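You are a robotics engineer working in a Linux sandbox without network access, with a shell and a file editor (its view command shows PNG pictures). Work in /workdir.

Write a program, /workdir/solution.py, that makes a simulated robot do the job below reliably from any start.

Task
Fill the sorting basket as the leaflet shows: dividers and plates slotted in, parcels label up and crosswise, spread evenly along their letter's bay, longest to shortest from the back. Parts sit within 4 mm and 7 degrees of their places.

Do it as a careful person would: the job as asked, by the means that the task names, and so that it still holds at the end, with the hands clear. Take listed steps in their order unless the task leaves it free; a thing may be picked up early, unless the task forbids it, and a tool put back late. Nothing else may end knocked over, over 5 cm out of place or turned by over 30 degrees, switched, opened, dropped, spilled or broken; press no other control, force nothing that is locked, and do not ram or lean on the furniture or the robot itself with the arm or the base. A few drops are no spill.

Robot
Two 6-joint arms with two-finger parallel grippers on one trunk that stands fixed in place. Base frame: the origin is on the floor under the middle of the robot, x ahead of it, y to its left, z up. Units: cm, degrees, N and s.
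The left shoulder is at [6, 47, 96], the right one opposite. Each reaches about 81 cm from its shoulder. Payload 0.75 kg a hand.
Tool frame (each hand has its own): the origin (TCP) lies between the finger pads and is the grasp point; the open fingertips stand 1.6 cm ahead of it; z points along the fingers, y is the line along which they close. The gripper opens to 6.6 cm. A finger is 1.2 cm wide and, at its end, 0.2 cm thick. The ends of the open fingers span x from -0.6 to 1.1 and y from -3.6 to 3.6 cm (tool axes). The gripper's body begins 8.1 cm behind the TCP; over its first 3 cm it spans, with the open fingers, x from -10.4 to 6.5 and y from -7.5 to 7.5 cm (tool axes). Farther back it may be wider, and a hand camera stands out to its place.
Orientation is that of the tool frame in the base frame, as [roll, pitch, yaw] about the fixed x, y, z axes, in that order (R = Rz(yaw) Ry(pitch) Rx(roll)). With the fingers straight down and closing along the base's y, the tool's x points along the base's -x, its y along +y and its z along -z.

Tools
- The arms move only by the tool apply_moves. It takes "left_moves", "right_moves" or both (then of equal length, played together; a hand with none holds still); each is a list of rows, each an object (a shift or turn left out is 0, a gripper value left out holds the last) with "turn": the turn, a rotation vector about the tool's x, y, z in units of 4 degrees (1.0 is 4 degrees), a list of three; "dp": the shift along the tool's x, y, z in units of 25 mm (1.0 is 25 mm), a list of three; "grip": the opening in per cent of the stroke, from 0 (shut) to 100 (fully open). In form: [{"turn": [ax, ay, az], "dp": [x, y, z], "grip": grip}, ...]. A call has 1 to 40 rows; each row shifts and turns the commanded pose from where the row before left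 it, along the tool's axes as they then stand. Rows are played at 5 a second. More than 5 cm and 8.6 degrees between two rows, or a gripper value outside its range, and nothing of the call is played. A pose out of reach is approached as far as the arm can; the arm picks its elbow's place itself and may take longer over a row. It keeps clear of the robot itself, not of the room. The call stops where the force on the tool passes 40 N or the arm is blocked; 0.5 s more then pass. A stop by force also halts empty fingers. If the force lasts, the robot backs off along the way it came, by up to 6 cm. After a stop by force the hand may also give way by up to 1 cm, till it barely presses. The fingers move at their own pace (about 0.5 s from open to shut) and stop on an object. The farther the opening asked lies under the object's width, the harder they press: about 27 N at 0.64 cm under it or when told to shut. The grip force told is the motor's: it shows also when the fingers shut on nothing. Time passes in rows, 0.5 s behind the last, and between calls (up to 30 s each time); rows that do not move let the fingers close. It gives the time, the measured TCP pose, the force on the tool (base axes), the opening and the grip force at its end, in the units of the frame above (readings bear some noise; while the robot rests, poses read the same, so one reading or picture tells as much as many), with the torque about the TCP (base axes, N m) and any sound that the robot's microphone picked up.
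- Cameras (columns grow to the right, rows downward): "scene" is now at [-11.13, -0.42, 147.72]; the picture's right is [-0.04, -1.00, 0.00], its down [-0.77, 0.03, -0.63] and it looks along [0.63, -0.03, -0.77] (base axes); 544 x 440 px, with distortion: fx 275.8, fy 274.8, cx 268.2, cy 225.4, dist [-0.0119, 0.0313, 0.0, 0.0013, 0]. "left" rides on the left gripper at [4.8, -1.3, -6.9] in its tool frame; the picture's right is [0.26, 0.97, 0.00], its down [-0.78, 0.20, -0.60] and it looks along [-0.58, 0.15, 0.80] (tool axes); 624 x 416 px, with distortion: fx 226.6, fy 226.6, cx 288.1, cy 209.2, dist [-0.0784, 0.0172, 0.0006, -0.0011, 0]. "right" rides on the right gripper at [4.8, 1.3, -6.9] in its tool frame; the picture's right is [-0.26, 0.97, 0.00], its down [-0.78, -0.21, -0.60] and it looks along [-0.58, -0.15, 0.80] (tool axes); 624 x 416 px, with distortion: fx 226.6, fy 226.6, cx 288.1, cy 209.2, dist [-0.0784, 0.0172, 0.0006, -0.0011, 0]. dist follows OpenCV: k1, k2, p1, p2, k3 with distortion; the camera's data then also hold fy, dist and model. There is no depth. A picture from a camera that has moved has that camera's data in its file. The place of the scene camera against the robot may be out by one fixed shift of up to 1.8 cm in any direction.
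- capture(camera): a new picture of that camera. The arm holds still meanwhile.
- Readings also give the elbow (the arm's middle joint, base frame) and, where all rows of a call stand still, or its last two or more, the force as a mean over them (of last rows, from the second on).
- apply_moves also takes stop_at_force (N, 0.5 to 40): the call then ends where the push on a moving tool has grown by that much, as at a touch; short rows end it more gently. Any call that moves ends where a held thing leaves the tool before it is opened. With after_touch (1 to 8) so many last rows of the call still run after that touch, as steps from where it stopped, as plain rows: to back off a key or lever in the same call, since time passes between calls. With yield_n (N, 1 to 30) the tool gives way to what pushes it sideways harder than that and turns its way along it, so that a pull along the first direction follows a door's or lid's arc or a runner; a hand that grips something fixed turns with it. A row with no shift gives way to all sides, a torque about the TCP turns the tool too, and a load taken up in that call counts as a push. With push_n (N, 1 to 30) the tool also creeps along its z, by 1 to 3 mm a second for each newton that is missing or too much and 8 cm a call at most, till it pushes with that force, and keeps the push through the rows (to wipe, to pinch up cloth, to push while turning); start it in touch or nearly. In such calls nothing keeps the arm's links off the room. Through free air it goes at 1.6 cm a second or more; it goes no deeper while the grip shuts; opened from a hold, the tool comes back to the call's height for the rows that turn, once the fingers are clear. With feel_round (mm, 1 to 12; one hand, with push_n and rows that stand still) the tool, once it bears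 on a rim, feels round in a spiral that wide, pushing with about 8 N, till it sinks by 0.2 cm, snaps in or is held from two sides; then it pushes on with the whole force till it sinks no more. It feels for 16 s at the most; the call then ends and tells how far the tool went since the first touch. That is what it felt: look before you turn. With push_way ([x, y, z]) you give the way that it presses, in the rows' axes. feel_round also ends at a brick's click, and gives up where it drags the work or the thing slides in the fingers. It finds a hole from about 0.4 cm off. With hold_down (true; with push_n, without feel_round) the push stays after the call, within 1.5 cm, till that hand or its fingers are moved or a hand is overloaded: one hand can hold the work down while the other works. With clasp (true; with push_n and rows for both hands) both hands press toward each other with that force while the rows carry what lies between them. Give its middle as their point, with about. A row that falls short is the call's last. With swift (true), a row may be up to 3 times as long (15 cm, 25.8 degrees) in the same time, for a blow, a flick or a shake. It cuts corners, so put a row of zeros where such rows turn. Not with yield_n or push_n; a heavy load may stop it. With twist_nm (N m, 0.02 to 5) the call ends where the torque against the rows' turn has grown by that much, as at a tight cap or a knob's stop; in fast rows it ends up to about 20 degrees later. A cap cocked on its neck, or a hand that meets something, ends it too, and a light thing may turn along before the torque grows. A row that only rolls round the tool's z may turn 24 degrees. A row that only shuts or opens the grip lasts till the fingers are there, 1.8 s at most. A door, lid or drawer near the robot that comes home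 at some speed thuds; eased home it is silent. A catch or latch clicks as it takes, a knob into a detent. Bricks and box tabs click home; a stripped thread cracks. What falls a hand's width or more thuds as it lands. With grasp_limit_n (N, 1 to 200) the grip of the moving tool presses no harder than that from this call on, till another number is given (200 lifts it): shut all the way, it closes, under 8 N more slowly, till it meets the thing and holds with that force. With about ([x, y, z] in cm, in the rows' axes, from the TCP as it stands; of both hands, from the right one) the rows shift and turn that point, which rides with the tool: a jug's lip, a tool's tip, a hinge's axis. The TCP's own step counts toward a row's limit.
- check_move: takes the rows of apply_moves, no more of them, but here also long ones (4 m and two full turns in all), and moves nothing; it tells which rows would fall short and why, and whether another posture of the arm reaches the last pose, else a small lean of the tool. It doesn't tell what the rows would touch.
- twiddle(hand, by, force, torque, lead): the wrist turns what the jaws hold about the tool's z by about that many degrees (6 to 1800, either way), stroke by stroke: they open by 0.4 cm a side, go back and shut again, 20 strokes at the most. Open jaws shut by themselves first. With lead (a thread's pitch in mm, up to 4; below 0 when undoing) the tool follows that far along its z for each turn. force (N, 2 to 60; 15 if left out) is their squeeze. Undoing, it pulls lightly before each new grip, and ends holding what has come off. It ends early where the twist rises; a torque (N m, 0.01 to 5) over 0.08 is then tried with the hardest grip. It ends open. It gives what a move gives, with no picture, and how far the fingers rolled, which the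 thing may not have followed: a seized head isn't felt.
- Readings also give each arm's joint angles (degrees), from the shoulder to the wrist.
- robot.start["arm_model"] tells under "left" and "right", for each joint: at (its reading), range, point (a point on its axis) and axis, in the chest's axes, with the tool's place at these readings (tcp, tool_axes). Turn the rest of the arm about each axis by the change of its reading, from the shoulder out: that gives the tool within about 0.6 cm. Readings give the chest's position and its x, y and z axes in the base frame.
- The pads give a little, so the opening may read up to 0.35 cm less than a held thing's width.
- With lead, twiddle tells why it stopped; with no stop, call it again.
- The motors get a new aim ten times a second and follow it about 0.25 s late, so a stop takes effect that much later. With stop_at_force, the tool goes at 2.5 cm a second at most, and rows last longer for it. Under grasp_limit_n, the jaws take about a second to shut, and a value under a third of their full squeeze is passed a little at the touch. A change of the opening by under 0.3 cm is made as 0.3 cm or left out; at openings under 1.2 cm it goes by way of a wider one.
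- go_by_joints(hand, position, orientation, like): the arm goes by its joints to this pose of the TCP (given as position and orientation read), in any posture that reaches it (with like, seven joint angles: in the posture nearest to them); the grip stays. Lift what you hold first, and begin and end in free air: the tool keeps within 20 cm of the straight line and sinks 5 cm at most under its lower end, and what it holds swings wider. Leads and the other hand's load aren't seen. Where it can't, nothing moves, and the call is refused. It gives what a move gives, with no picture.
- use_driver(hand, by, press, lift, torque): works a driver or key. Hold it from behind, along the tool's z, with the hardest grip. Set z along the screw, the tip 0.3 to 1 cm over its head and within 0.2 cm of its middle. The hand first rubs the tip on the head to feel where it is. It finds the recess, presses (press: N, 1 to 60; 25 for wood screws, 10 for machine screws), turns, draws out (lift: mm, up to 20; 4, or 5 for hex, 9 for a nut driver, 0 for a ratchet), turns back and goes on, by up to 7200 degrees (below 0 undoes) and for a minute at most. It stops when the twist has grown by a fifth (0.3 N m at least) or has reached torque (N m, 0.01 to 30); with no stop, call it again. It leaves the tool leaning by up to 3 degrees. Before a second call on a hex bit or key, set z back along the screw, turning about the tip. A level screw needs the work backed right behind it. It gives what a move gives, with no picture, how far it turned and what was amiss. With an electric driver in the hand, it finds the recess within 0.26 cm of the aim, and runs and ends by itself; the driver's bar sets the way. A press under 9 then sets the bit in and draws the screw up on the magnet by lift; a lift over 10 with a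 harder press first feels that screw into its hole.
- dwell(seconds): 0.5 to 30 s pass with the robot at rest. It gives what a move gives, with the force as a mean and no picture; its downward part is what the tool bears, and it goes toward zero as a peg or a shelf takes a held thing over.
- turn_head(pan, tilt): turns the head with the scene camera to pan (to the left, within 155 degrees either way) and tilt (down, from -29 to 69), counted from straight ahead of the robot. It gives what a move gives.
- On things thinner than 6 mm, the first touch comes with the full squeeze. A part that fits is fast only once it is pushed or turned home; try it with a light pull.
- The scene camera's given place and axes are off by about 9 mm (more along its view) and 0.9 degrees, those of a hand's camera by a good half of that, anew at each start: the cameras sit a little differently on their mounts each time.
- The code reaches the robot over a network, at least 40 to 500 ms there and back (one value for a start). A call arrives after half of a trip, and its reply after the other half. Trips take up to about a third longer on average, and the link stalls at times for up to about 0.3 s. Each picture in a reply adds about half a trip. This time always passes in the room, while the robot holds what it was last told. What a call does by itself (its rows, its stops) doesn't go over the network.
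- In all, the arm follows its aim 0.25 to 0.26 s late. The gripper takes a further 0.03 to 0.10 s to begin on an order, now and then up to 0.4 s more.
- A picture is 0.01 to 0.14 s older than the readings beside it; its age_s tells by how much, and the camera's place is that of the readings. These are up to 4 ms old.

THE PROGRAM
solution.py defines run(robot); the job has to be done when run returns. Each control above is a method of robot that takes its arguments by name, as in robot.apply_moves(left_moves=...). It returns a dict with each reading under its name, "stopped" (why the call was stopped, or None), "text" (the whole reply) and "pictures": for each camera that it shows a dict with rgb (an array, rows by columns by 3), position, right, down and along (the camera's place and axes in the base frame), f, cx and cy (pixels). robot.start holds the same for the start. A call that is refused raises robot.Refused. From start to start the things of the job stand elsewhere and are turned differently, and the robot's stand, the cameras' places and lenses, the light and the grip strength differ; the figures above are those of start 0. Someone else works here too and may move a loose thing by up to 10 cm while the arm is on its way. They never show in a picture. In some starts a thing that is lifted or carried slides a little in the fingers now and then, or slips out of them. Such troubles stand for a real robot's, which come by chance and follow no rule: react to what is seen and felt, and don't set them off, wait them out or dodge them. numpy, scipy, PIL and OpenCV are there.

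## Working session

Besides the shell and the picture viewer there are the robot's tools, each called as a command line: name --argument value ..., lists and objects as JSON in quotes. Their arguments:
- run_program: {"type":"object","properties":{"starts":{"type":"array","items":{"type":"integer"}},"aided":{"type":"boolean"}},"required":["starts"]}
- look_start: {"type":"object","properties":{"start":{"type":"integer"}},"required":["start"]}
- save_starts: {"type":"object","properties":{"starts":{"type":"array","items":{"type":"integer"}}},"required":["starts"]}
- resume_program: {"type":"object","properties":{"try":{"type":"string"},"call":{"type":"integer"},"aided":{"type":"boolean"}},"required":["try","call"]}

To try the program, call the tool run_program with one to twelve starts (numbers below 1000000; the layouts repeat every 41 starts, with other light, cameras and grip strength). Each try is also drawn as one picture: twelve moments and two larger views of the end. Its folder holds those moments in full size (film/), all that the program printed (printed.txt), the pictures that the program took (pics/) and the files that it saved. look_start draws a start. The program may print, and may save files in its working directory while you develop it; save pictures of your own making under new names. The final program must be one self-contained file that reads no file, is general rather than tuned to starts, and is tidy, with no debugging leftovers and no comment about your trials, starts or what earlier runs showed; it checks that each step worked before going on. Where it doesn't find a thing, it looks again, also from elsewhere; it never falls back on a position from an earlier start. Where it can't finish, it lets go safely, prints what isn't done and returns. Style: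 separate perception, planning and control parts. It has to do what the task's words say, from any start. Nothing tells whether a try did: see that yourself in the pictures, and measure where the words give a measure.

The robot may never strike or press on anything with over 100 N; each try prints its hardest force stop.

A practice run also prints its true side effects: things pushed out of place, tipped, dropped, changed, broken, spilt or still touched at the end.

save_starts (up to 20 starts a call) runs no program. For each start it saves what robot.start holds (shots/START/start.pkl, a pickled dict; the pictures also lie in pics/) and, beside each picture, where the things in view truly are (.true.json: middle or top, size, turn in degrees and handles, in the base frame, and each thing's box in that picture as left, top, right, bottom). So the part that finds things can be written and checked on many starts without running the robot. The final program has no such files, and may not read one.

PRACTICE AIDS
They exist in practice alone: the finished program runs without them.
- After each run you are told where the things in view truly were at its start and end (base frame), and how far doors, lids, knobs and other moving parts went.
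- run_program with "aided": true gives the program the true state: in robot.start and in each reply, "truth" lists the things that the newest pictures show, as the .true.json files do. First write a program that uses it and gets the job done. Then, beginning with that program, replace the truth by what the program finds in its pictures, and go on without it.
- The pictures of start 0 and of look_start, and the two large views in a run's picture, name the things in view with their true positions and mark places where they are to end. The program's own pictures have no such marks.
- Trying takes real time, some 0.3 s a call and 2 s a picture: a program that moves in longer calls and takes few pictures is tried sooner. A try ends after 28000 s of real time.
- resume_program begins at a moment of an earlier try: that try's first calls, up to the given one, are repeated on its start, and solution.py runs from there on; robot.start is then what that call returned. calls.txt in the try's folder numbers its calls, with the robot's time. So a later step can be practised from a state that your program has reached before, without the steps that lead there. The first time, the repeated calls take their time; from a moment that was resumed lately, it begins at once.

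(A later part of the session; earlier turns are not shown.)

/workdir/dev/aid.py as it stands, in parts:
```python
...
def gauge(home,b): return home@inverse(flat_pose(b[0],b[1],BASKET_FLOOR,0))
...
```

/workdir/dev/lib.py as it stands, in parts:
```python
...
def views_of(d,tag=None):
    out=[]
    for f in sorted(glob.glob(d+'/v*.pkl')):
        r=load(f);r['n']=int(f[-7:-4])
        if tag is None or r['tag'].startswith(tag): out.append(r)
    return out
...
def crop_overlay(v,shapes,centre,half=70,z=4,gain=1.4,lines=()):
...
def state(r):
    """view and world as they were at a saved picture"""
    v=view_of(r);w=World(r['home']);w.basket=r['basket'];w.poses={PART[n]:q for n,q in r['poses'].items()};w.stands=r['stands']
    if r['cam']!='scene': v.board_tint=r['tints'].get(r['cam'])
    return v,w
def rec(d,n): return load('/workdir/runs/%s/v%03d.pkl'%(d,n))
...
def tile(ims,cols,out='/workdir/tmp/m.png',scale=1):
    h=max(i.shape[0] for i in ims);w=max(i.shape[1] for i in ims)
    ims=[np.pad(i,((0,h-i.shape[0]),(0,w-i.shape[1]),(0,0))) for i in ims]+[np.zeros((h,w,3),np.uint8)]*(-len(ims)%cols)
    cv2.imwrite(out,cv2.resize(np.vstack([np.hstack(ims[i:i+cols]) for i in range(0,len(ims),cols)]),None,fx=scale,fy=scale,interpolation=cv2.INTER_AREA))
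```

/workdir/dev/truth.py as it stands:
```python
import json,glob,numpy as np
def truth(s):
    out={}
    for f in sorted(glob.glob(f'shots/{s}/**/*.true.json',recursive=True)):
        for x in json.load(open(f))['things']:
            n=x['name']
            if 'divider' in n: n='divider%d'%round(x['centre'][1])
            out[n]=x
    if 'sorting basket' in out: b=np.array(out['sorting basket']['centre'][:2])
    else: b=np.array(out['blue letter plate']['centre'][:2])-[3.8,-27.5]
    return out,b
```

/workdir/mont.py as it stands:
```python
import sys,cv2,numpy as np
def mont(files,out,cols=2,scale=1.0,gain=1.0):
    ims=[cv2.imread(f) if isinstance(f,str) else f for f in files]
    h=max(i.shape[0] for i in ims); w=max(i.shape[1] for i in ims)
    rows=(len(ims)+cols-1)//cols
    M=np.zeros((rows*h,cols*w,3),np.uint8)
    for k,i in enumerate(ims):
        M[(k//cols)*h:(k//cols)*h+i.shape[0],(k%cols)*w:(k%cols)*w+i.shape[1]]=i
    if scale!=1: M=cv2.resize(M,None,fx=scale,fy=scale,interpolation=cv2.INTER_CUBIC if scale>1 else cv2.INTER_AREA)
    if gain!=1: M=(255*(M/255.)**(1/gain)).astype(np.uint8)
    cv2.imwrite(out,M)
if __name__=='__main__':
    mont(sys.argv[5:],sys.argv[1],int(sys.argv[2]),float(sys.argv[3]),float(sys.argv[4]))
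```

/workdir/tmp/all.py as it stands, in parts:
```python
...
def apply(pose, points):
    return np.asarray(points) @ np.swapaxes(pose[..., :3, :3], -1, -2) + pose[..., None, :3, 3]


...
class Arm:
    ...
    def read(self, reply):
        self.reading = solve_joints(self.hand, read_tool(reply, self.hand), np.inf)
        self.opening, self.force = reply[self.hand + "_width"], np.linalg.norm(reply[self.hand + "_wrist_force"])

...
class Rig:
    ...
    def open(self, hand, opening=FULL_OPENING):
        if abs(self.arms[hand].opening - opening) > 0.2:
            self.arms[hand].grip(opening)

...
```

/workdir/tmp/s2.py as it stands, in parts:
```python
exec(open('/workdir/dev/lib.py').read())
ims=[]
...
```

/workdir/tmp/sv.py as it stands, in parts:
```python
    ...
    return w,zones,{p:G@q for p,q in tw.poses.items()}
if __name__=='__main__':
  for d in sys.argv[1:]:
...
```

```bash
cd /workdir; cat dev/lib.py dev/aid.py; for s in 6 17 23 27 29 34; do echo "== $s"; grep -E "FALLEN" runs/026_start$s/log.txt | cut -c1-260; done
```

```text
import glob,pickle,sys,time
sys.path.insert(0,'/workdir');sys.path.insert(0,'/workdir/dev')
exec(compile(''.join(open(f).read() for f in sorted(glob.glob('/workdir/src/*.py'))),'/workdir/tmp/all.py','exec'))
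open('/workdir/tmp/all.py','w').write(''.join(open(f).read() for f in sorted(glob.glob('/workdir/src/*.py'))))
np.set_printoptions(precision=2,suppress=True,linewidth=220)
from mont import mont
from truth import truth
def load(f): return pickle.load(open(f,'rb'))
exec(open('/workdir/dev/aid.py').read())
def views_of(d,tag=None):
    out=[]
    for f in sorted(glob.glob(d+'/v*.pkl')):
        r=load(f);r['n']=int(f[-7:-4])
        if tag is None or r['tag'].startswith(tag): out.append(r)
    return out
def cal_of(r):
    C=Calibration.__new__(Calibration);C.sightings=[];C.baskets=[];C.fingers={}
    C.models={h:ArmModel(h,r['told_mount'][h],e if e.ndim==2 else np.array([e[:6],0*e[:6],0*e[:6],e[6:]])) for h,e in r['errors'].items()}
    return C
def view_of(r,C=None):
    if r['cam']=='scene': return View(r['pic'])
    return (C or cal_of(r)).correct(View(r['pic'],r['cam'],r['opening'][r['cam']]))
def recal(d):
    """new-style calibration for an old run"""
    A=views_of(d);V=[r for r in A if r['tag']=='cal' and r['cam']!='scene'];last=A[len(V)+1];C=cal_of(last);C.new_basket_place(last['home'])
    for r in V:
        s=sight_floor(view_of(r,C),last['home'],1.5)
        if s and s.lead>4: C.sightings.append((s,0))
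    B=C._fit()
    for h in 2*HANDS: B=C.add_fingers(h)
    return C,B
def crop_overlay(v,shapes,centre,half=70,z=4,gain=1.4,lines=()):
    c=np.round(v.project(np.array([centre],float))[0]).astype(int)
    M=np.array([[z,0,(half-c[0])*z],[0,z,(half-c[1])*z]],float)
    im=cv2.warpAffine(v.rgb[...,::-1].copy(),M,(2*half*z,2*half*z),flags=cv2.INTER_CUBIC);im=(255*(im/255.)**(1/gain)).astype(np.uint8)
    for pts,col in shapes:
        p=v.project(outline_samples(v,pts,120)[0])@M[:,:2].T+M[:,2];cv2.polylines(im,[np.round(p).astype(np.int32)],True,col,1,cv2.LINE_AA)
    for pts,col in lines:
        for p in v.project(pts)@M[:,:2].T+M[:,2]: cv2.circle(im,tuple(np.round(p).astype(int)),1,col,-1)
    return im
PART={p.name:p for p in PARTS}
def held_of(r):
    for h in HANDS:
        if r['held'][h]: n,g,w=r['held'][h];return h,PART[n],r['tools'][h]@inverse(g)
def state(r):
    """view and world as they were at a saved picture"""
    v=view_of(r);w=World(r['home']);w.basket=r['basket'];w.poses={PART[n]:q for n,q in r['poses'].items()};w.stands=r['stands']
    if r['cam']!='scene': v.board_tint=r['tints'].get(r['cam'])
    return v,w
def rec(d,n): return load('/workdir/runs/%s/v%03d.pkl'%(d,n))
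def overlay(v,w,gain=1.3,extra=()):
    im=(255*(v.rgb[...,::-1]/255.)**(1/gain)).astype(np.uint8).copy()
    for p,q in list(w.poses.items())+list(extra):
        if (apply(inverse(v.pose),apply(q,shape_of(p)))[:,2]>1).all():
            cv2.polylines(im,[np.round(v.project(outline_samples(v,apply(q,shape_of(p)),120)[0])).astype(np.int32)],True,(0,255,255),1,cv2.LINE_AA)
    return im
def tile(ims,cols,out='/workdir/tmp/m.png',scale=1):
    h=max(i.shape[0] for i in ims);w=max(i.shape[1] for i in ims)
    ims=[np.pad(i,((0,h-i.shape[0]),(0,w-i.shape[1]),(0,0))) for i in ims]+[np.zeros((h,w,3),np.uint8)]*(-len(ims)%cols)
    cv2.imwrite(out,cv2.resize(np.vstack([np.hstack(ims[i:i+cols]) for i in range(0,len(ims),cols)]),None,fx=scale,fy=scale,interpolation=cv2.INTER_AREA))

# ---- dev: truth helpers
BY_NAME={p.name:p for p in PARTS};BY_NAME.update({'blue letter plate':PLATES[0],'green letter plate':PLATES[2],'yellow letter plate':PLATES[1]})
def true_pose(t):
    if 'divider' in t['name']: return flat_pose(*t['centre'],wrap(t['yaw']+90,180))
    return flat_pose(*t['centre'],t['yaw'])@turn('x',180 if t.get('tilt',0)>135 else 0)
def true_world(things,b=None):
    things=list(things)
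    for t in things:
        if t['name']=='sorting basket': b=t['centre'][:2]
    w=World(flat_pose(*b,BASKET_FLOOR,0))
    D=sorted([t for t in things if 'divider' in t['name']],key=lambda t:-t['centre'][1])
    for p,t in list(zip(DIVIDERS,D))+[(BY_NAME[t['name']],t) for t in things if t['name'] in BY_NAME]:
        w.poses[p]=true_pose(t)
        if p.kind!='parcel': w.stands+=stands_of(p,w.poses[p])
    return w
def gauge(home,b): return home@inverse(flat_pose(b[0],b[1],BASKET_FLOOR,0))
def guarded(f):
    def run(robot):
        try: f(robot)
        except Exception: LOG(traceback.format_exc()[-1500:])
    return run
def seed_world(S,w):
    T=S.truth;b=T['sorting basket']['centre'][:2];S.G=gauge(w.home,b);tw=true_world(T.values(),b)
    w.poses={p:S.G@q for p,q in tw.poses.items()};w.stands=[(S.G@q,h) for q,h in tw.stands]
def truth_for(S,part,near):
    c=[t for t in S.truth.values() if (BY_NAME.get(t['name']) is part) or (part.kind=='divider' and 'divider' in t['name'])]
    if not c: return None
    return min(c,key=lambda t:np.linalg.norm(apply(S.G,[t['centre']])[0]-near[:3,3]))
def truth_error(S,part,pose,fresh=True):
    t=truth_for(S,part,pose)
    if t is None or (fresh and not any(t is x for x in S.last.get('truth',[]))): return 'unseen'
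    p=S.G@true_pose(t)
    return 'truth-est %s yaw %.0f tilt %s (est tilt %.0f)'%((p-pose)[:3,3],wrap(yaw_of(p)-yaw_of(pose)),t.get('tilt'),np.degrees(np.arccos(np.clip(pose[2,2],-1,1))))
class TrueEyes:
    def __init__(s,rig,S): s.rig,s.S=rig,S
    def floor(s,v):
        w=s.rig.world;f=sight_floor(v,w.basket,1.5)
        if f is None: return 'no floor'
        B=v.pose@inverse(f.camera);mid=shift(*f.middle);e=to_vector(inverse(w.basket@mid)@B@mid)
        if f.holes>80 and abs(e[:2]).max()<.4: w.move_basket(w.basket@mid@flat_pose(e[0],e[1],0,e[5])@inverse(mid))
        return 'floor %d lead %.0f %s'%(f.holes,f.lead,e)
    def confirm(s,part,hand):
        s.S.tag='confirm '+part.name;v=s.rig.picture(hand);w=s.rig.world
        p=s.S.G@true_pose(truth_for(s.S,part,w.poses[part]))
        if abs(wrap(yaw_of(p)-yaw_of(w.poses[part])))>150: p=p@turn('z',180)
        w.poses[part]=p;return p
    def check_grip(s,hand):
        h=s.rig.held[hand];s.S.tag='grip '+h.part.name;v=s.rig.picture(hand)
        LOG('  v%d grip'%(s.S.n-1),truth_error(s.S,h.part,v.tool@inverse(h.grip)),s.floor(v))
    def check_offer(s,giver):
        h=s.rig.held[giver];s.S.tag='offer '+h.part.name;v=s.rig.picture(other(giver))
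        LOG('  v%d offer'%(s.S.n-1),truth_error(s.S,h.part,s.rig.arms[giver].tool@inverse(h.grip)))
    def result(s,part,hand):
        s.S.tag='result '+part.name;s.rig.open(hand);v=s.rig.picture(hand);f=s.floor(v);w=s.rig.world
        LOG('  v%d RESULT'%(s.S.n-1),truth_error(s.S,part,w.poses[part]),f)
def describe(st):
    if isinstance(st,Handover): return 'handover to %s at %s'%(st.hand,st.pose[:3,3])
    G=st.pose@st.grip
    return '%s axis %s pad %s lean %.0f tip %.0f at %s'%(st.hand,'xyz'[np.argmax(abs(st.grip[:3,1]))],apply(st.grip,[PAD])[0],np.degrees(np.arccos(np.clip(-G[2,2],-1,1))),difference(G,st.tool)[1],st.pose[:3,3])
== 6
  FALLEN v47 left divider from [ 49.11 -39.88  93.07] truth {'name': 'basket divider', 'centre': [49.7, -40.0, 79.7], 'size': [0.4, 27.2, 7.8], 'yaw': -90.0, 'tilt': 0, 'foot_top_z': [75.8, 83.6]}
  FALLEN v54 right divider from [ 49.66 -45.34  89.16] truth {'name': 'basket divider', 'centre': [49.9, -45.2, 79.7], 'size': [0.4, 27.2, 7.8], 'yaw': -90.0, 'tilt': 0, 'foot_top_z': [75.8, 83.6]}
  FALLEN v61 plate A from [ 54.4  -31.82  84.85] truth {'name': 'blue letter plate', 'centre': [55.0, -31.0, 79.0], 'size': [4.0, 0.4, 5.5], 'yaw': -90.0, 'tilt': 16, 'foot_top_z': [75.8, 82.2]}
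  FALLEN v68 plate C from [ 58.28 -31.58  89.25] truth {'name': 'yellow letter plate', 'centre': [56.4, -31.2, 78.2], 'size': [4.0, 0.4, 5.5], 'yaw': -93.0, 'tilt': 32, 'foot_top_z': [75.8, 80.7]}
  FALLEN v75 plate B from [ 63.08 -31.61  86.35] truth {'name': 'green letter plate', 'centre': [66.2, -31.5, 78.1], 'size': [4.0, 0.4, 5.5], 'yaw': -90.0, 'tilt': 65, 'foot_top_z': [76.7, 79.4]}
== 17
  FALLEN v47 left divider from [ 44.54 -39.78  92.51] truth {'name': 'basket divider', 'centre': [44.5, -40.0, 79.7], 'size': [0.4, 27.2, 7.8], 'yaw': -90.0, 'tilt': 0, 'foot_top_z': [75.8, 83.6]}
  FALLEN v54 right divider from [ 44.22 -45.21  85.61] truth {'name': 'basket divider', 'centre': [44.9, -45.2, 79.7], 'size': [0.4, 27.2, 7.8], 'yaw': -90.0, 'tilt': 0, 'foot_top_z': [75.8, 83.6]}
  FALLEN v61 plate A from [ 49.21 -31.41  88.52] truth {'name': 'blue letter plate', 'centre': [52.1, -31.4, 78.1], 'size': [4.0, 0.4, 5.5], 'yaw': -90.0, 'tilt': 63, 'foot_top_z': [76.7, 79.6]}
  FALLEN v72 plate B from [ 58.76 -31.68  84.96] truth {'name': 'green letter plate', 'centre': [59.0, -31.5, 78.5], 'size': [4.0, 0.4, 5.5], 'yaw': -89.0, 'tilt': 0, 'foot_top_z': [75.8, 81.3]}
== 23
  FALLEN v47 left divider from [ 49.66 -35.23  86.94] truth {'name': 'basket divider', 'centre': [49.5, -34.8, 79.7], 'size': [0.4, 27.2, 7.8], 'yaw': -90.0, 'tilt': 4, 'foot_top_z': [75.8, 83.6]}
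  FALLEN v54 right divider from [ 49.79 -40.33  92.63] truth {'name': 'basket divider', 'centre': [49.6, -40.2, 79.7], 'size': [0.4, 27.2, 7.8], 'yaw': -90.0, 'tilt': 0, 'foot_top_z': [75.8, 83.6]}
  FALLEN v70 plate C from [ 59.81 -26.16  85.09] truth {'name': 'yellow letter plate', 'centre': [57.3, -26.6, 78.1], 'size': [4.0, 0.4, 5.5], 'yaw': -90.0, 'tilt': 63, 'foot_top_z': [76.7, 79.6]}
  FALLEN v77 plate B from [ 62.87 -26.59  88.41] truth {'name': 'green letter plate', 'centre': [60.6, -30.9, 76.8], 'size': [4.0, 0.4, 5.5], 'yaw': -16.0, 'tilt': 94, 'foot_top_z': [75.8, 77.8]}
== 27
  FALLEN v45 left divider from [ 40.76 -50.04  89.34] truth {'name': 'basket divider', 'centre': [40.1, -50.0, 79.7], 'size': [0.4, 27.2, 7.8], 'yaw': -90.0, 'tilt': 0, 'foot_top_z': [75.8, 83.6]}
  FALLEN v52 right divider from [ 40.52 -55.3   88.07] truth {'name': 'basket divider', 'centre': [40.1, -55.2, 79.7], 'size': [0.4, 27.2, 7.8], 'yaw': -90.0, 'tilt': 0, 'foot_top_z': [75.8, 83.6]}
  FALLEN v59 plate A from [ 45.05 -41.34  86.76] truth {'name': 'blue letter plate', 'centre': [47.9, -45.4, 76.8], 'size': [4.0, 0.4, 5.5], 'yaw': -160.0, 'tilt': 104, 'foot_top_z': [75.8, 77.9]}
  FALLEN v66 plate C from [ 49.64 -41.55  86.94] truth {'name': 'yellow letter plate', 'centre': [47.7, -41.8, 77.7], 'size': [4.0, 0.4, 5.5], 'yaw': -33.0, 'tilt': 83, 'foot_top_z': [76.6, 78.8]}
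  FALLEN v73 plate B from [ 54.34 -41.45  87.23] truth {'name': 'green letter plate', 'centre': [56.2, -41.6, 78.1], 'size': [4.0, 0.4, 5.5], 'yaw': -90.0, 'tilt': 65, 'foot_top_z': [76.7, 79.4]}
== 29
  FALLEN v47 plate A from [ 59.78 -36.52  88.76] truth {'name': 'blue letter plate', 'centre': [59.4, -36.5, 79.7], 'size': [4.0, 0.4, 5.5], 'yaw': -90.0, 'tilt': 0, 'foot_top_z': [77.0, 82.5]}
  FALLEN v54 plate C from [ 64.55 -36.47  86.82] truth {'name': 'yellow letter plate', 'centre': [64.5, -36.5, 78.6], 'size': [4.0, 0.4, 5.5], 'yaw': -89.0, 'tilt': 0, 'foot_top_z': [75.8, 81.3]}
  FALLEN v61 plate B from [ 68.44 -36.6   88.69] truth {'name': 'green letter plate', 'centre': [68.4, -36.6, 79.8], 'size': [4.0, 0.4, 5.5], 'yaw': -90.0, 'tilt': 0, 'foot_top_z': [77.0, 82.5]}
  FALLEN v68 left divider from [ 55.04 -45.09  86.24] truth {'name': 'basket divider', 'centre': [54.9, -45.0, 79.7], 'size': [0.4, 27.2, 7.8], 'yaw': -90.0, 'tilt': 0, 'foot_top_z': [75.8, 83.6]}
  FALLEN v75 right divider from [ 55.01 -50.27  87.02] truth {'name': 'basket divider', 'centre': [54.9, -50.3, 79.7], 'size': [0.4, 27.2, 7.8], 'yaw': -90.0, 'tilt': 0, 'foot_top_z': [75.8, 83.6]}
== 34
  FALLEN v47 left divider from [ 44.8  -30.12  85.52] truth {'name': 'basket divider', 'centre': [44.8, -30.0, 79.7], 'size': [0.4, 27.2, 7.8], 'yaw': -90.0, 'tilt': 0, 'foot_top_z': [75.8, 83.6]}
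  FALLEN v54 right divider from [ 45.   -35.66  85.55] truth {'name': 'basket divider', 'centre': [45.2, -35.2, 79.7], 'size': [0.4, 27.2, 7.8], 'yaw': -90.0, 'tilt': 0, 'foot_top_z': [75.8, 83.6]}
  FALLEN v61 plate A from [ 49.73 -21.72  88.71] truth {'name': 'blue letter plate', 'centre': [52.1, -21.4, 78.2], 'size': [4.0, 0.4, 5.5], 'yaw': -90.0, 'tilt': 62, 'foot_top_z': [76.7, 79.6]}
  FALLEN v70 plate C from [ 54.78 -22.01  84.26] truth {'name': 'yellow letter plate', 'centre': [55.2, -24.8, 77.0], 'size': [4.0, 0.4, 5.5], 'yaw': -51.0, 'tilt': 90, 'foot_top_z': [75.8, 78.2]}
  FALLEN v77 plate B from [ 59.17 -21.71  84.4 ] truth {'name': 'green letter plate', 'centre': [59.0, -21.5, 78.5], 'size': [4.0, 0.4, 5.5], 'yaw': -90.0, 'tilt': 0, 'foot_top_z': [75.8, 81.3]}
```

```bash
cd /workdir; cat > tmp/fv.py <<'E'
exec(open('/workdir/dev/lib.py').read())
cases=[(6,61,'A'),(6,68,'C'),(6,75,'B'),(17,61,'A'),(23,70,'C'),(23,77,'B'),(27,59,'A'),(27,66,'C'),(27,73,'B'),(29,47,'A'),(34,61,'A'),(34,70,'C')]
nm={'A':'blue letter plate','B':'green letter plate','C':'yellow letter plate'}
ims=[]
for s,n,L in cases:
    for k in (3,2):
        r=rec('026_start%d'%s,n-k);v,w=state(r)
        T=[t for t in r['truth'] if t['name']==nm[L]]
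        if not T: ims.append(np.zeros((300,300,3),np.uint8));continue
        b=truth(s)
        G=gauge(w.home,[t for t in b if t['name']=='sorting basket'][0]['centre']) if isinstance(b,list) else gauge(w.home,b['sorting basket']['centre'])
        c=apply(G,[T[0]['centre']])[0]
        im=crop_overlay(v,[],c,half=50,z=3)
        cv2.putText(im,'%d %s t%d'%(s,L,T[0]['tilt']),(4,16),0,.55,(0,0,255),2);ims.append(im)
tile(ims,6)
E
python3 tmp/fv.py
```

```text
Traceback (most recent call last):
  File "/workdir/tmp/fv.py", line 11, in <module>
    G=gauge(w.home,[t for t in b if t['name']=='sorting basket'][0]['centre']) if isinstance(b,list) else gauge(w.home,b['sorting basket']['centre'])
                                                                                                                       ~^^^^^^^^^^^^^^^^^^
TypeError: tuple indices must be integers or slices, not str
```

View /workdir/tmp/m.png

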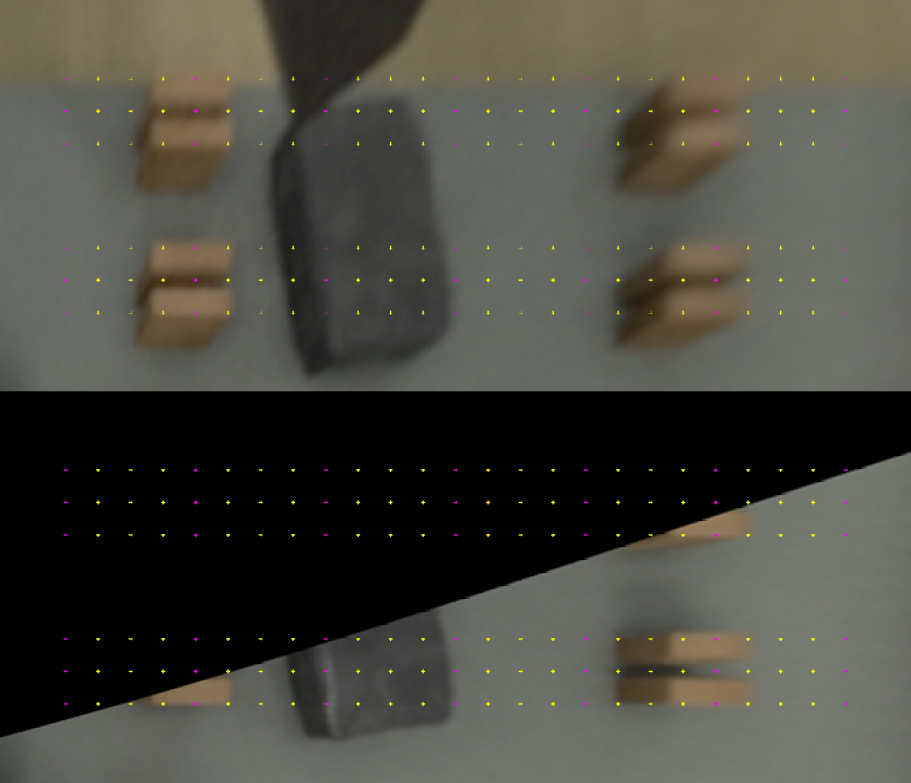

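```bash
cd /workdir; cat dev/truth.py; cat > tmp/fv.py <<'E'
exec(open('/workdir/dev/lib.py').read())
cases=[(6,61,'A'),(6,68,'C'),(6,75,'B'),(17,61,'A'),(23,70,'C'),(23,77,'B'),(27,59,'A'),(27,66,'C'),(27,73,'B'),(29,47,'A'),(34,61,'A'),(34,70,'C')]
nm={'A':'blue letter plate','B':'green letter plate','C':'yellow letter plate'}
def G_of(s,w):
    for r in views_of('/workdir/runs/026_start%d'%s)[:6]:
        for t in r['truth']:
            if t['name']=='sorting basket': return gauge(w.home,t['centre'])
if __name__=='__main__':
  ims=[]
  for s,n,L in cases:
    for k in (3,2):
        r=rec('026_start%d'%s,n-k);v,w=state(r)
        T=[t for t in r['truth'] if t['name']==nm[L]]
        if not T: ims.append(np.zeros((300,300,3),np.uint8));continue
        c=apply(G_of(s,w),[T[0]['centre']])[0]
        im=crop_overlay(v,[],c,half=50,z=3)
        cv2.putText(im,'%d %s t%d'%(s,L,T[0]['tilt']),(4,16),0,.55,(0,0,255),2);ims.append(im)
  tile(ims,6)
E
python3 tmp/fv.py
```

```text
import json,glob,numpy as np
def truth(s):
    out={}
    for f in sorted(glob.glob(f'shots/{s}/**/*.true.json',recursive=True)):
        for x in json.load(open(f))['things']:
            n=x['name']
            if 'divider' in n: n='divider%d'%round(x['centre'][1])
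            out[n]=x
    if 'sorting basket' in out: b=np.array(out['sorting basket']['centre'][:2])
    else: b=np.array(out['blue letter plate']['centre'][:2])-[3.8,-27.5]
    return out,b
```

View /workdir/tmp/m.png

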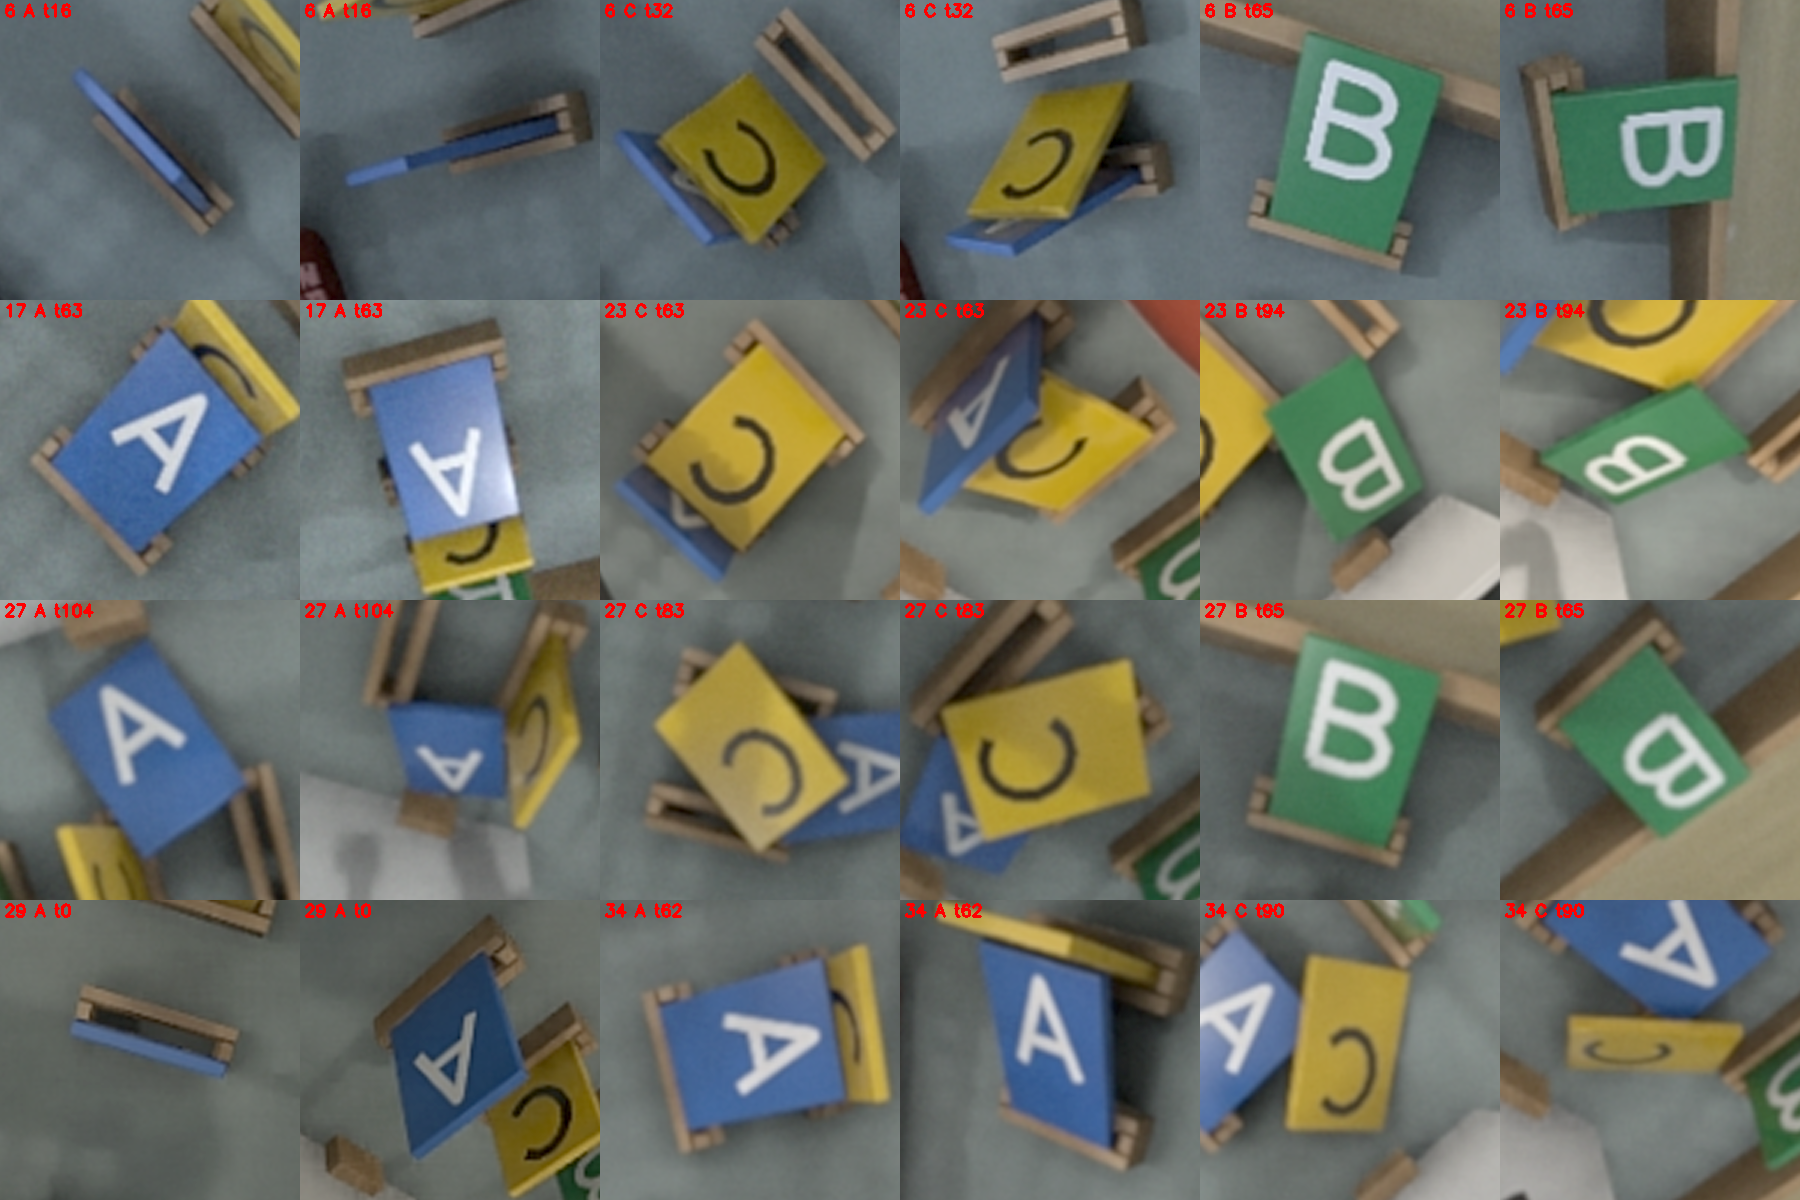

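```bash
cd /workdir; cat dev/ed.py; cat src/50_routes.py src/54_basket_plans.py
```

```text
def sub(p, old, new, count=1):
    s=open(p).read()
    assert s.count(old)>=1, (p, old)
    open(p,'w').write(s.replace(old,new) if count==0 else s.replace(old,new,count))
def between(p,a,b,new):
    s=open(p).read();i=s.index(a);j=s.index(b,i) if b else len(s)
    open(p,'w').write(s[:i]+new+s[j:])
# ======================================================================================================================
# Planning: obstacles, routes and viewpoints
# ======================================================================================================================

class Obstacles(Relief):
    """Tells how far points are from touching anything. It knows the greatest height within each of its margins."""

    MARGINS = np.array([0.0, 0.25, 0.5, 0.75, 1.0, 1.5, 2.25, 3.0], np.float32)
    GROUND_GRACE = 0.4  # the hand may come this much nearer to the ground than to other things

    def __init__(self, world, without=None):
        super().__init__(world, without, world.stands, self.GROUND_GRACE)
        self.heights = np.stack([self._widened(margin) for margin in self.MARGINS], axis=-1)
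        self.airborne = []  # functions that give the distance of points from something in the air

    def _widened(self, margin):
        steps = np.arange(-margin, margin + 0.01, self.CELL)
        return cv2.dilate(self.heights, (np.hypot(*np.meshgrid(steps, steps)) < margin + 0.05).astype(np.uint8))

    def clearance(self, points):
        """The least clearance of each set of points."""
        gaps = points[..., 2:].astype(np.float32) - self.at(points)
        least = np.minimum(gaps.min(axis=-2), self.MARGINS).max(axis=-1)
        return np.min([least] + [distance(points).min(axis=-1) for distance in self.airborne], axis=0)


def plan_route(obstacles, hand, start, goal, points, margin=2.9):
    """Joint angles that take these points of the tool frame from the start to the goal, over all obstacles."""
    ends = obstacles.clearance(apply(tool_pose(hand, np.array([start, goal])), points))
    best, best_lack = None, np.inf
    raisings = [np.array([0, -by, bend * by, 0, -(bend - 1) * by, 0]) for by in (5, 10, 17, 26) for bend in (0, 0.6)]
    choices = itertools.product([np.zeros(6)] + raisings, repeat=2)
    for first, last in sorted(choices, key=lambda pair: -pair[0][1] - pair[1][1]):
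        corners = np.array([start, *np.clip([start + first, goal + last], JOINT_LOW - 4, JOINT_HIGH + 4), goal])
        along = np.r_[0, np.cumsum(np.linalg.norm(np.diff(corners, axis=0) * JOINT_LEVER, axis=1) + 1e-6)]
        stations = np.linspace(0, along[-1], int(along[-1] / 1.2) + 2)
        path = np.column_stack([np.interp(stations, along, column) for column in corners.T])
        wanted = np.minimum(ends[0] + 0.25 * (stations - 2).clip(0), ends[1] + 0.25 * (stations[::-1] - 2).clip(0))
        clearance = obstacles.clearance(apply(tool_pose(hand, path), points))
        lack = (np.minimum(wanted, margin) - clearance).max() + 10 * (clearance.min() < min(0.2, *ends))
        if lack < best_lack:
            best, best_lack = corners[1:], lack
        if lack < 0.3:
            break
    if best_lack > 2.0:
        raise Trouble(f"no free route for the {hand} arm")
    return best


@dataclass
class Viewpoints:
    joints: np.ndarray
    tilt: np.ndarray
    distance: np.ndarray
    sight: np.ndarray  # the direction from the camera to what it looks at


def find_viewpoints(obstacles, hand, mount, target, distances, points, lowest=0.0):
    """Postures from which the hand's camera has a free look at a target, past its own fingers."""
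    tilt, azimuth, roll, distance = grid((0, 13, 26, 39, 52), range(0, 360, 30), range(0, 360, 30), distances)
    sights = shift(*target) @ turn("z", azimuth) @ turn("y", 180 - tilt) @ turn("z", roll) @ shift(z=-distance)
    tools = sights @ inverse(shift(*mount[:3, 3]) @ turn("y", -14) @ turn("x", -5 * SIDE[hand]))
    joints = solve_joints(hand, tools)
    usable = np.nonzero((joint_room(joints) > 4) & ((tilt > 0) | (azimuth == 0)))[0]
    room = apply(tools[usable], points)
    rays = target - np.linspace(2.5, 20, 24)[:, None] * sights[usable, None, :3, 2]
    usable = usable[(obstacles.clearance(room) > 2.2) & (room[..., 2].min(axis=1, initial=np.inf) > lowest)
                    & (obstacles.clearance(rays) > 0.2)]
    return Viewpoints(joints[usable], tilt[usable], distance[usable], sights[usable, :3, 2])


def travel(joints, start):
    return np.linalg.norm((joints - start) * JOINT_LEVER, axis=-1)


# ======================================================================================================================
# Planning: sliding the basket within reach, and feeling for a slot
# ======================================================================================================================

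RIM_BACK = 6.0  # how far from the rim a hand waits
# How far the basket may come toward the robot, over the board's edge, and still stand firm while a part is put in.
FARTHEST_SLIDE = {"divider": 15.0, "plate": 17.0, "parcel": 15.0}


def can_slide(world, goal):
    """Whether the basket gets to the goal without meeting anything on the board."""
    points = np.vstack([apply(pose, box_edges(-half, half, 1.0)) for pose, half in world.boxes() + world.stands
                        if not world.in_basket(pose)])
    local = apply(inverse(blend(world.basket, goal)), points)
    return not (abs(local[..., :2]) < FLOOR_HALF + 1.0 + 0.2 * (local[..., 2:]).clip(0)).all(axis=-1).any()


def working_places(world, kind="parcel"):
    """Places to which the basket may be slid to bring it within reach, the usual one first."""
    x, y = world.home[:2, 3]
    usual = np.array([np.clip(40 - x, -13, 0), np.clip(-3 - y, -2, 2)])
    shifts = np.column_stack(grid(np.clip(usual[0] + [0, -2, -4, 5], -FARTHEST_SLIDE[kind], 0), range(-4, 5, 2)))
    shifts = np.vstack([usual, np.unique(shifts, axis=0)])
    return [place for place in world.home @ shift(*shifts.T) if can_slide(world, place)]


def best_working_place(world, part):
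    """The basket's place at which a part is most easily brought into it, with the cost of that."""
    best = np.inf, world.basket
    for place in working_places(world, part.kind):
        trial = world.with_basket(place)
        planner, pose = Planner(trial, part, trial.target(part)), trial.poses[part]
        cost = 0.0 if planner.drag_from(pose) else planner.from_rest(pose)[1]
        best = min(best, (cost + 0.3 * difference(place, world.basket)[0], place), key=lambda option: option[0])
    return best


def rim_grip(hand, start, goal):
    """A hand's pose in the basket frame for pinching its own half of the front rim at both poses of the basket."""
    y, lean, roll = grid((13.0, 10.0), range(-40, 41, 10), (90, -90))
    grips = shift(RIM_PINCH[0], SIDE[hand] * y, RIM_PINCH[1]) @ turn("x", 180 + lean) @ turn("z", roll) @ shift(*-PAD)
    tools = blend(start, goal, 4.0)[:, None] @ grips
    tools = np.concatenate([[start @ grips @ shift(z=-RIM_BACK), start @ grips], tools, tools[-1:] @ shift(z=-RIM_BACK)])
    costs = joint_cost(solve_joints(hand, np.swapaxes(tools, 0, 1))) + 0.03 * abs(lean) - 0.2 * y
    costs[(apply(grips, BODY_POINTS[hand])[..., 1] * SIDE[hand]).min(axis=1) < 1.8] = np.inf
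    if not np.isfinite(costs.min()):
        raise Trouble(f"the basket's rim is out of the {hand} hand's reach")
    return grips[np.argmin(costs)]


def carried_along(pose, before, after):
    """A level pose as two hands that hold it have moved it, given their tools before and after."""
    old, new = (apply(np.array(tools), [PAD])[:, 0] @ [1, 1j, 0] for tools in (before, after))
    spin = np.angle((new[1] - new[0]) / (old[1] - old[0]))
    offset = new.mean() - old.mean() * np.exp(1j * spin)
    return flat_pose(offset.real, offset.imag, 0, np.degrees(spin)) @ pose


class Entry:
    """The way of a divider or a plate into its slot.

    A plate is tilted so that one corner leads, well clear of the pocket's end. Once that corner is in, the plate is
    drawn to the pocket's end and squared up, and the pocket's walls guide the rest of it.
    """

    # How deep the leading point is, how far from the slot's end, and the share of the tilt that is left.
    STATIONS = np.array([(-0.5, 0.6, 1), (0.2, 0.6, 1), (0.85, 0.6, 1),
                         (0.85, -0.2, 0.9), (0.9, -0.2, 0.6), (0.95, -0.15, 0.3), (1.0, -0.1, 0)])

    def __init__(self, part, tilt):
        self.tilt, self.lead = tilt, shift(np.sign(tilt) * part.size[0] / 2, 0, -part.size[2] / 2)
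        depth, inset, share = self.STATIONS.T
        self.leads = self.lead @ shift(-np.sign(tilt) * inset, 0, SLOT_DEPTH[part.kind] - depth) @ turn("y", share * tilt)

    def tools(self, slot, held):
        """The tool's poses at the stations."""
        tools = slot @ self.leads @ inverse(self.lead) @ held.final_grip
        return shift(*(slot @ self.leads - tools @ inverse(held.grip) @ self.lead)[:, :3, 3].T) @ tools

    @staticmethod
    def best(obstacles, hand, slot, held):
        """The entry with a good tilt for which the hand has reach and room."""
        def cost(entry):
            tools = entry.tools(slot, held)
            room = obstacles.clearance(apply(tools, gripper_points(hand, held.width))).min()
            lever = abs((tools[0] @ shift(*PAD) - slot @ entry.leads[0])[:3, 3] @ slot[:3, 0])
            tightness = 20 * max(0.6 - room, 0) ** 2 if room > LEAST_CLEARANCE else np.inf
            return joint_cost(solve_joints(hand, tools)) + tightness + 0.5 * lever - 0.4 * abs(entry.tilt)

        tilts = (0, 16, -16, 12, -12) if held.part.kind == "plate" else (0,)
        return min((Entry(held.part, tilt) for tilt in tilts), key=cost)


class SlotSearch:
    """Where a slot may truly lie, given the places at which a part did not go in. All in the slot's frame."""

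    CATCH, SCATTER = 0.13, 0.17

    def __init__(self, part, tilted):
        self.ends = np.array([(-0.45, 0, 0), (0.45, 0, 0)]) * part.size * (not tilted)
        self.counts = np.array([part.kind == "plate" and not tilted, 1, 0])  # which errors keep the part out
        across, more = grid(*[np.arange(-0.6, 0.61, 0.05)] * 2)
        if part.kind == "plate":
            self.offsets = shift(more * self.counts[0], across)
        else:
            self.offsets = flat_pose(0, across, 0, np.degrees(more / self.ends[1, 0]))
        self.chances = (1 + (across ** 2 + more ** 2) / 0.3 ** 2) ** -2.5

    def _nearness(self, offset, width):
        gaps = (apply(self.offsets, self.ends) - apply(offset, self.ends)[..., None, :, :]) * self.counts
        return np.exp(-0.5 * (gaps ** 2).sum(axis=-1).max(axis=-1) / width ** 2)

    def failed_at(self, lead):
        self.chances *= 1 - 0.85 * self._nearness(lead, self.CATCH)

    def best_guess(self):
        """The likeliest pose of the slot."""
        return self.offsets[np.argmax(self._nearness(self.offsets, self.SCATTER) @ self.chances)]
```

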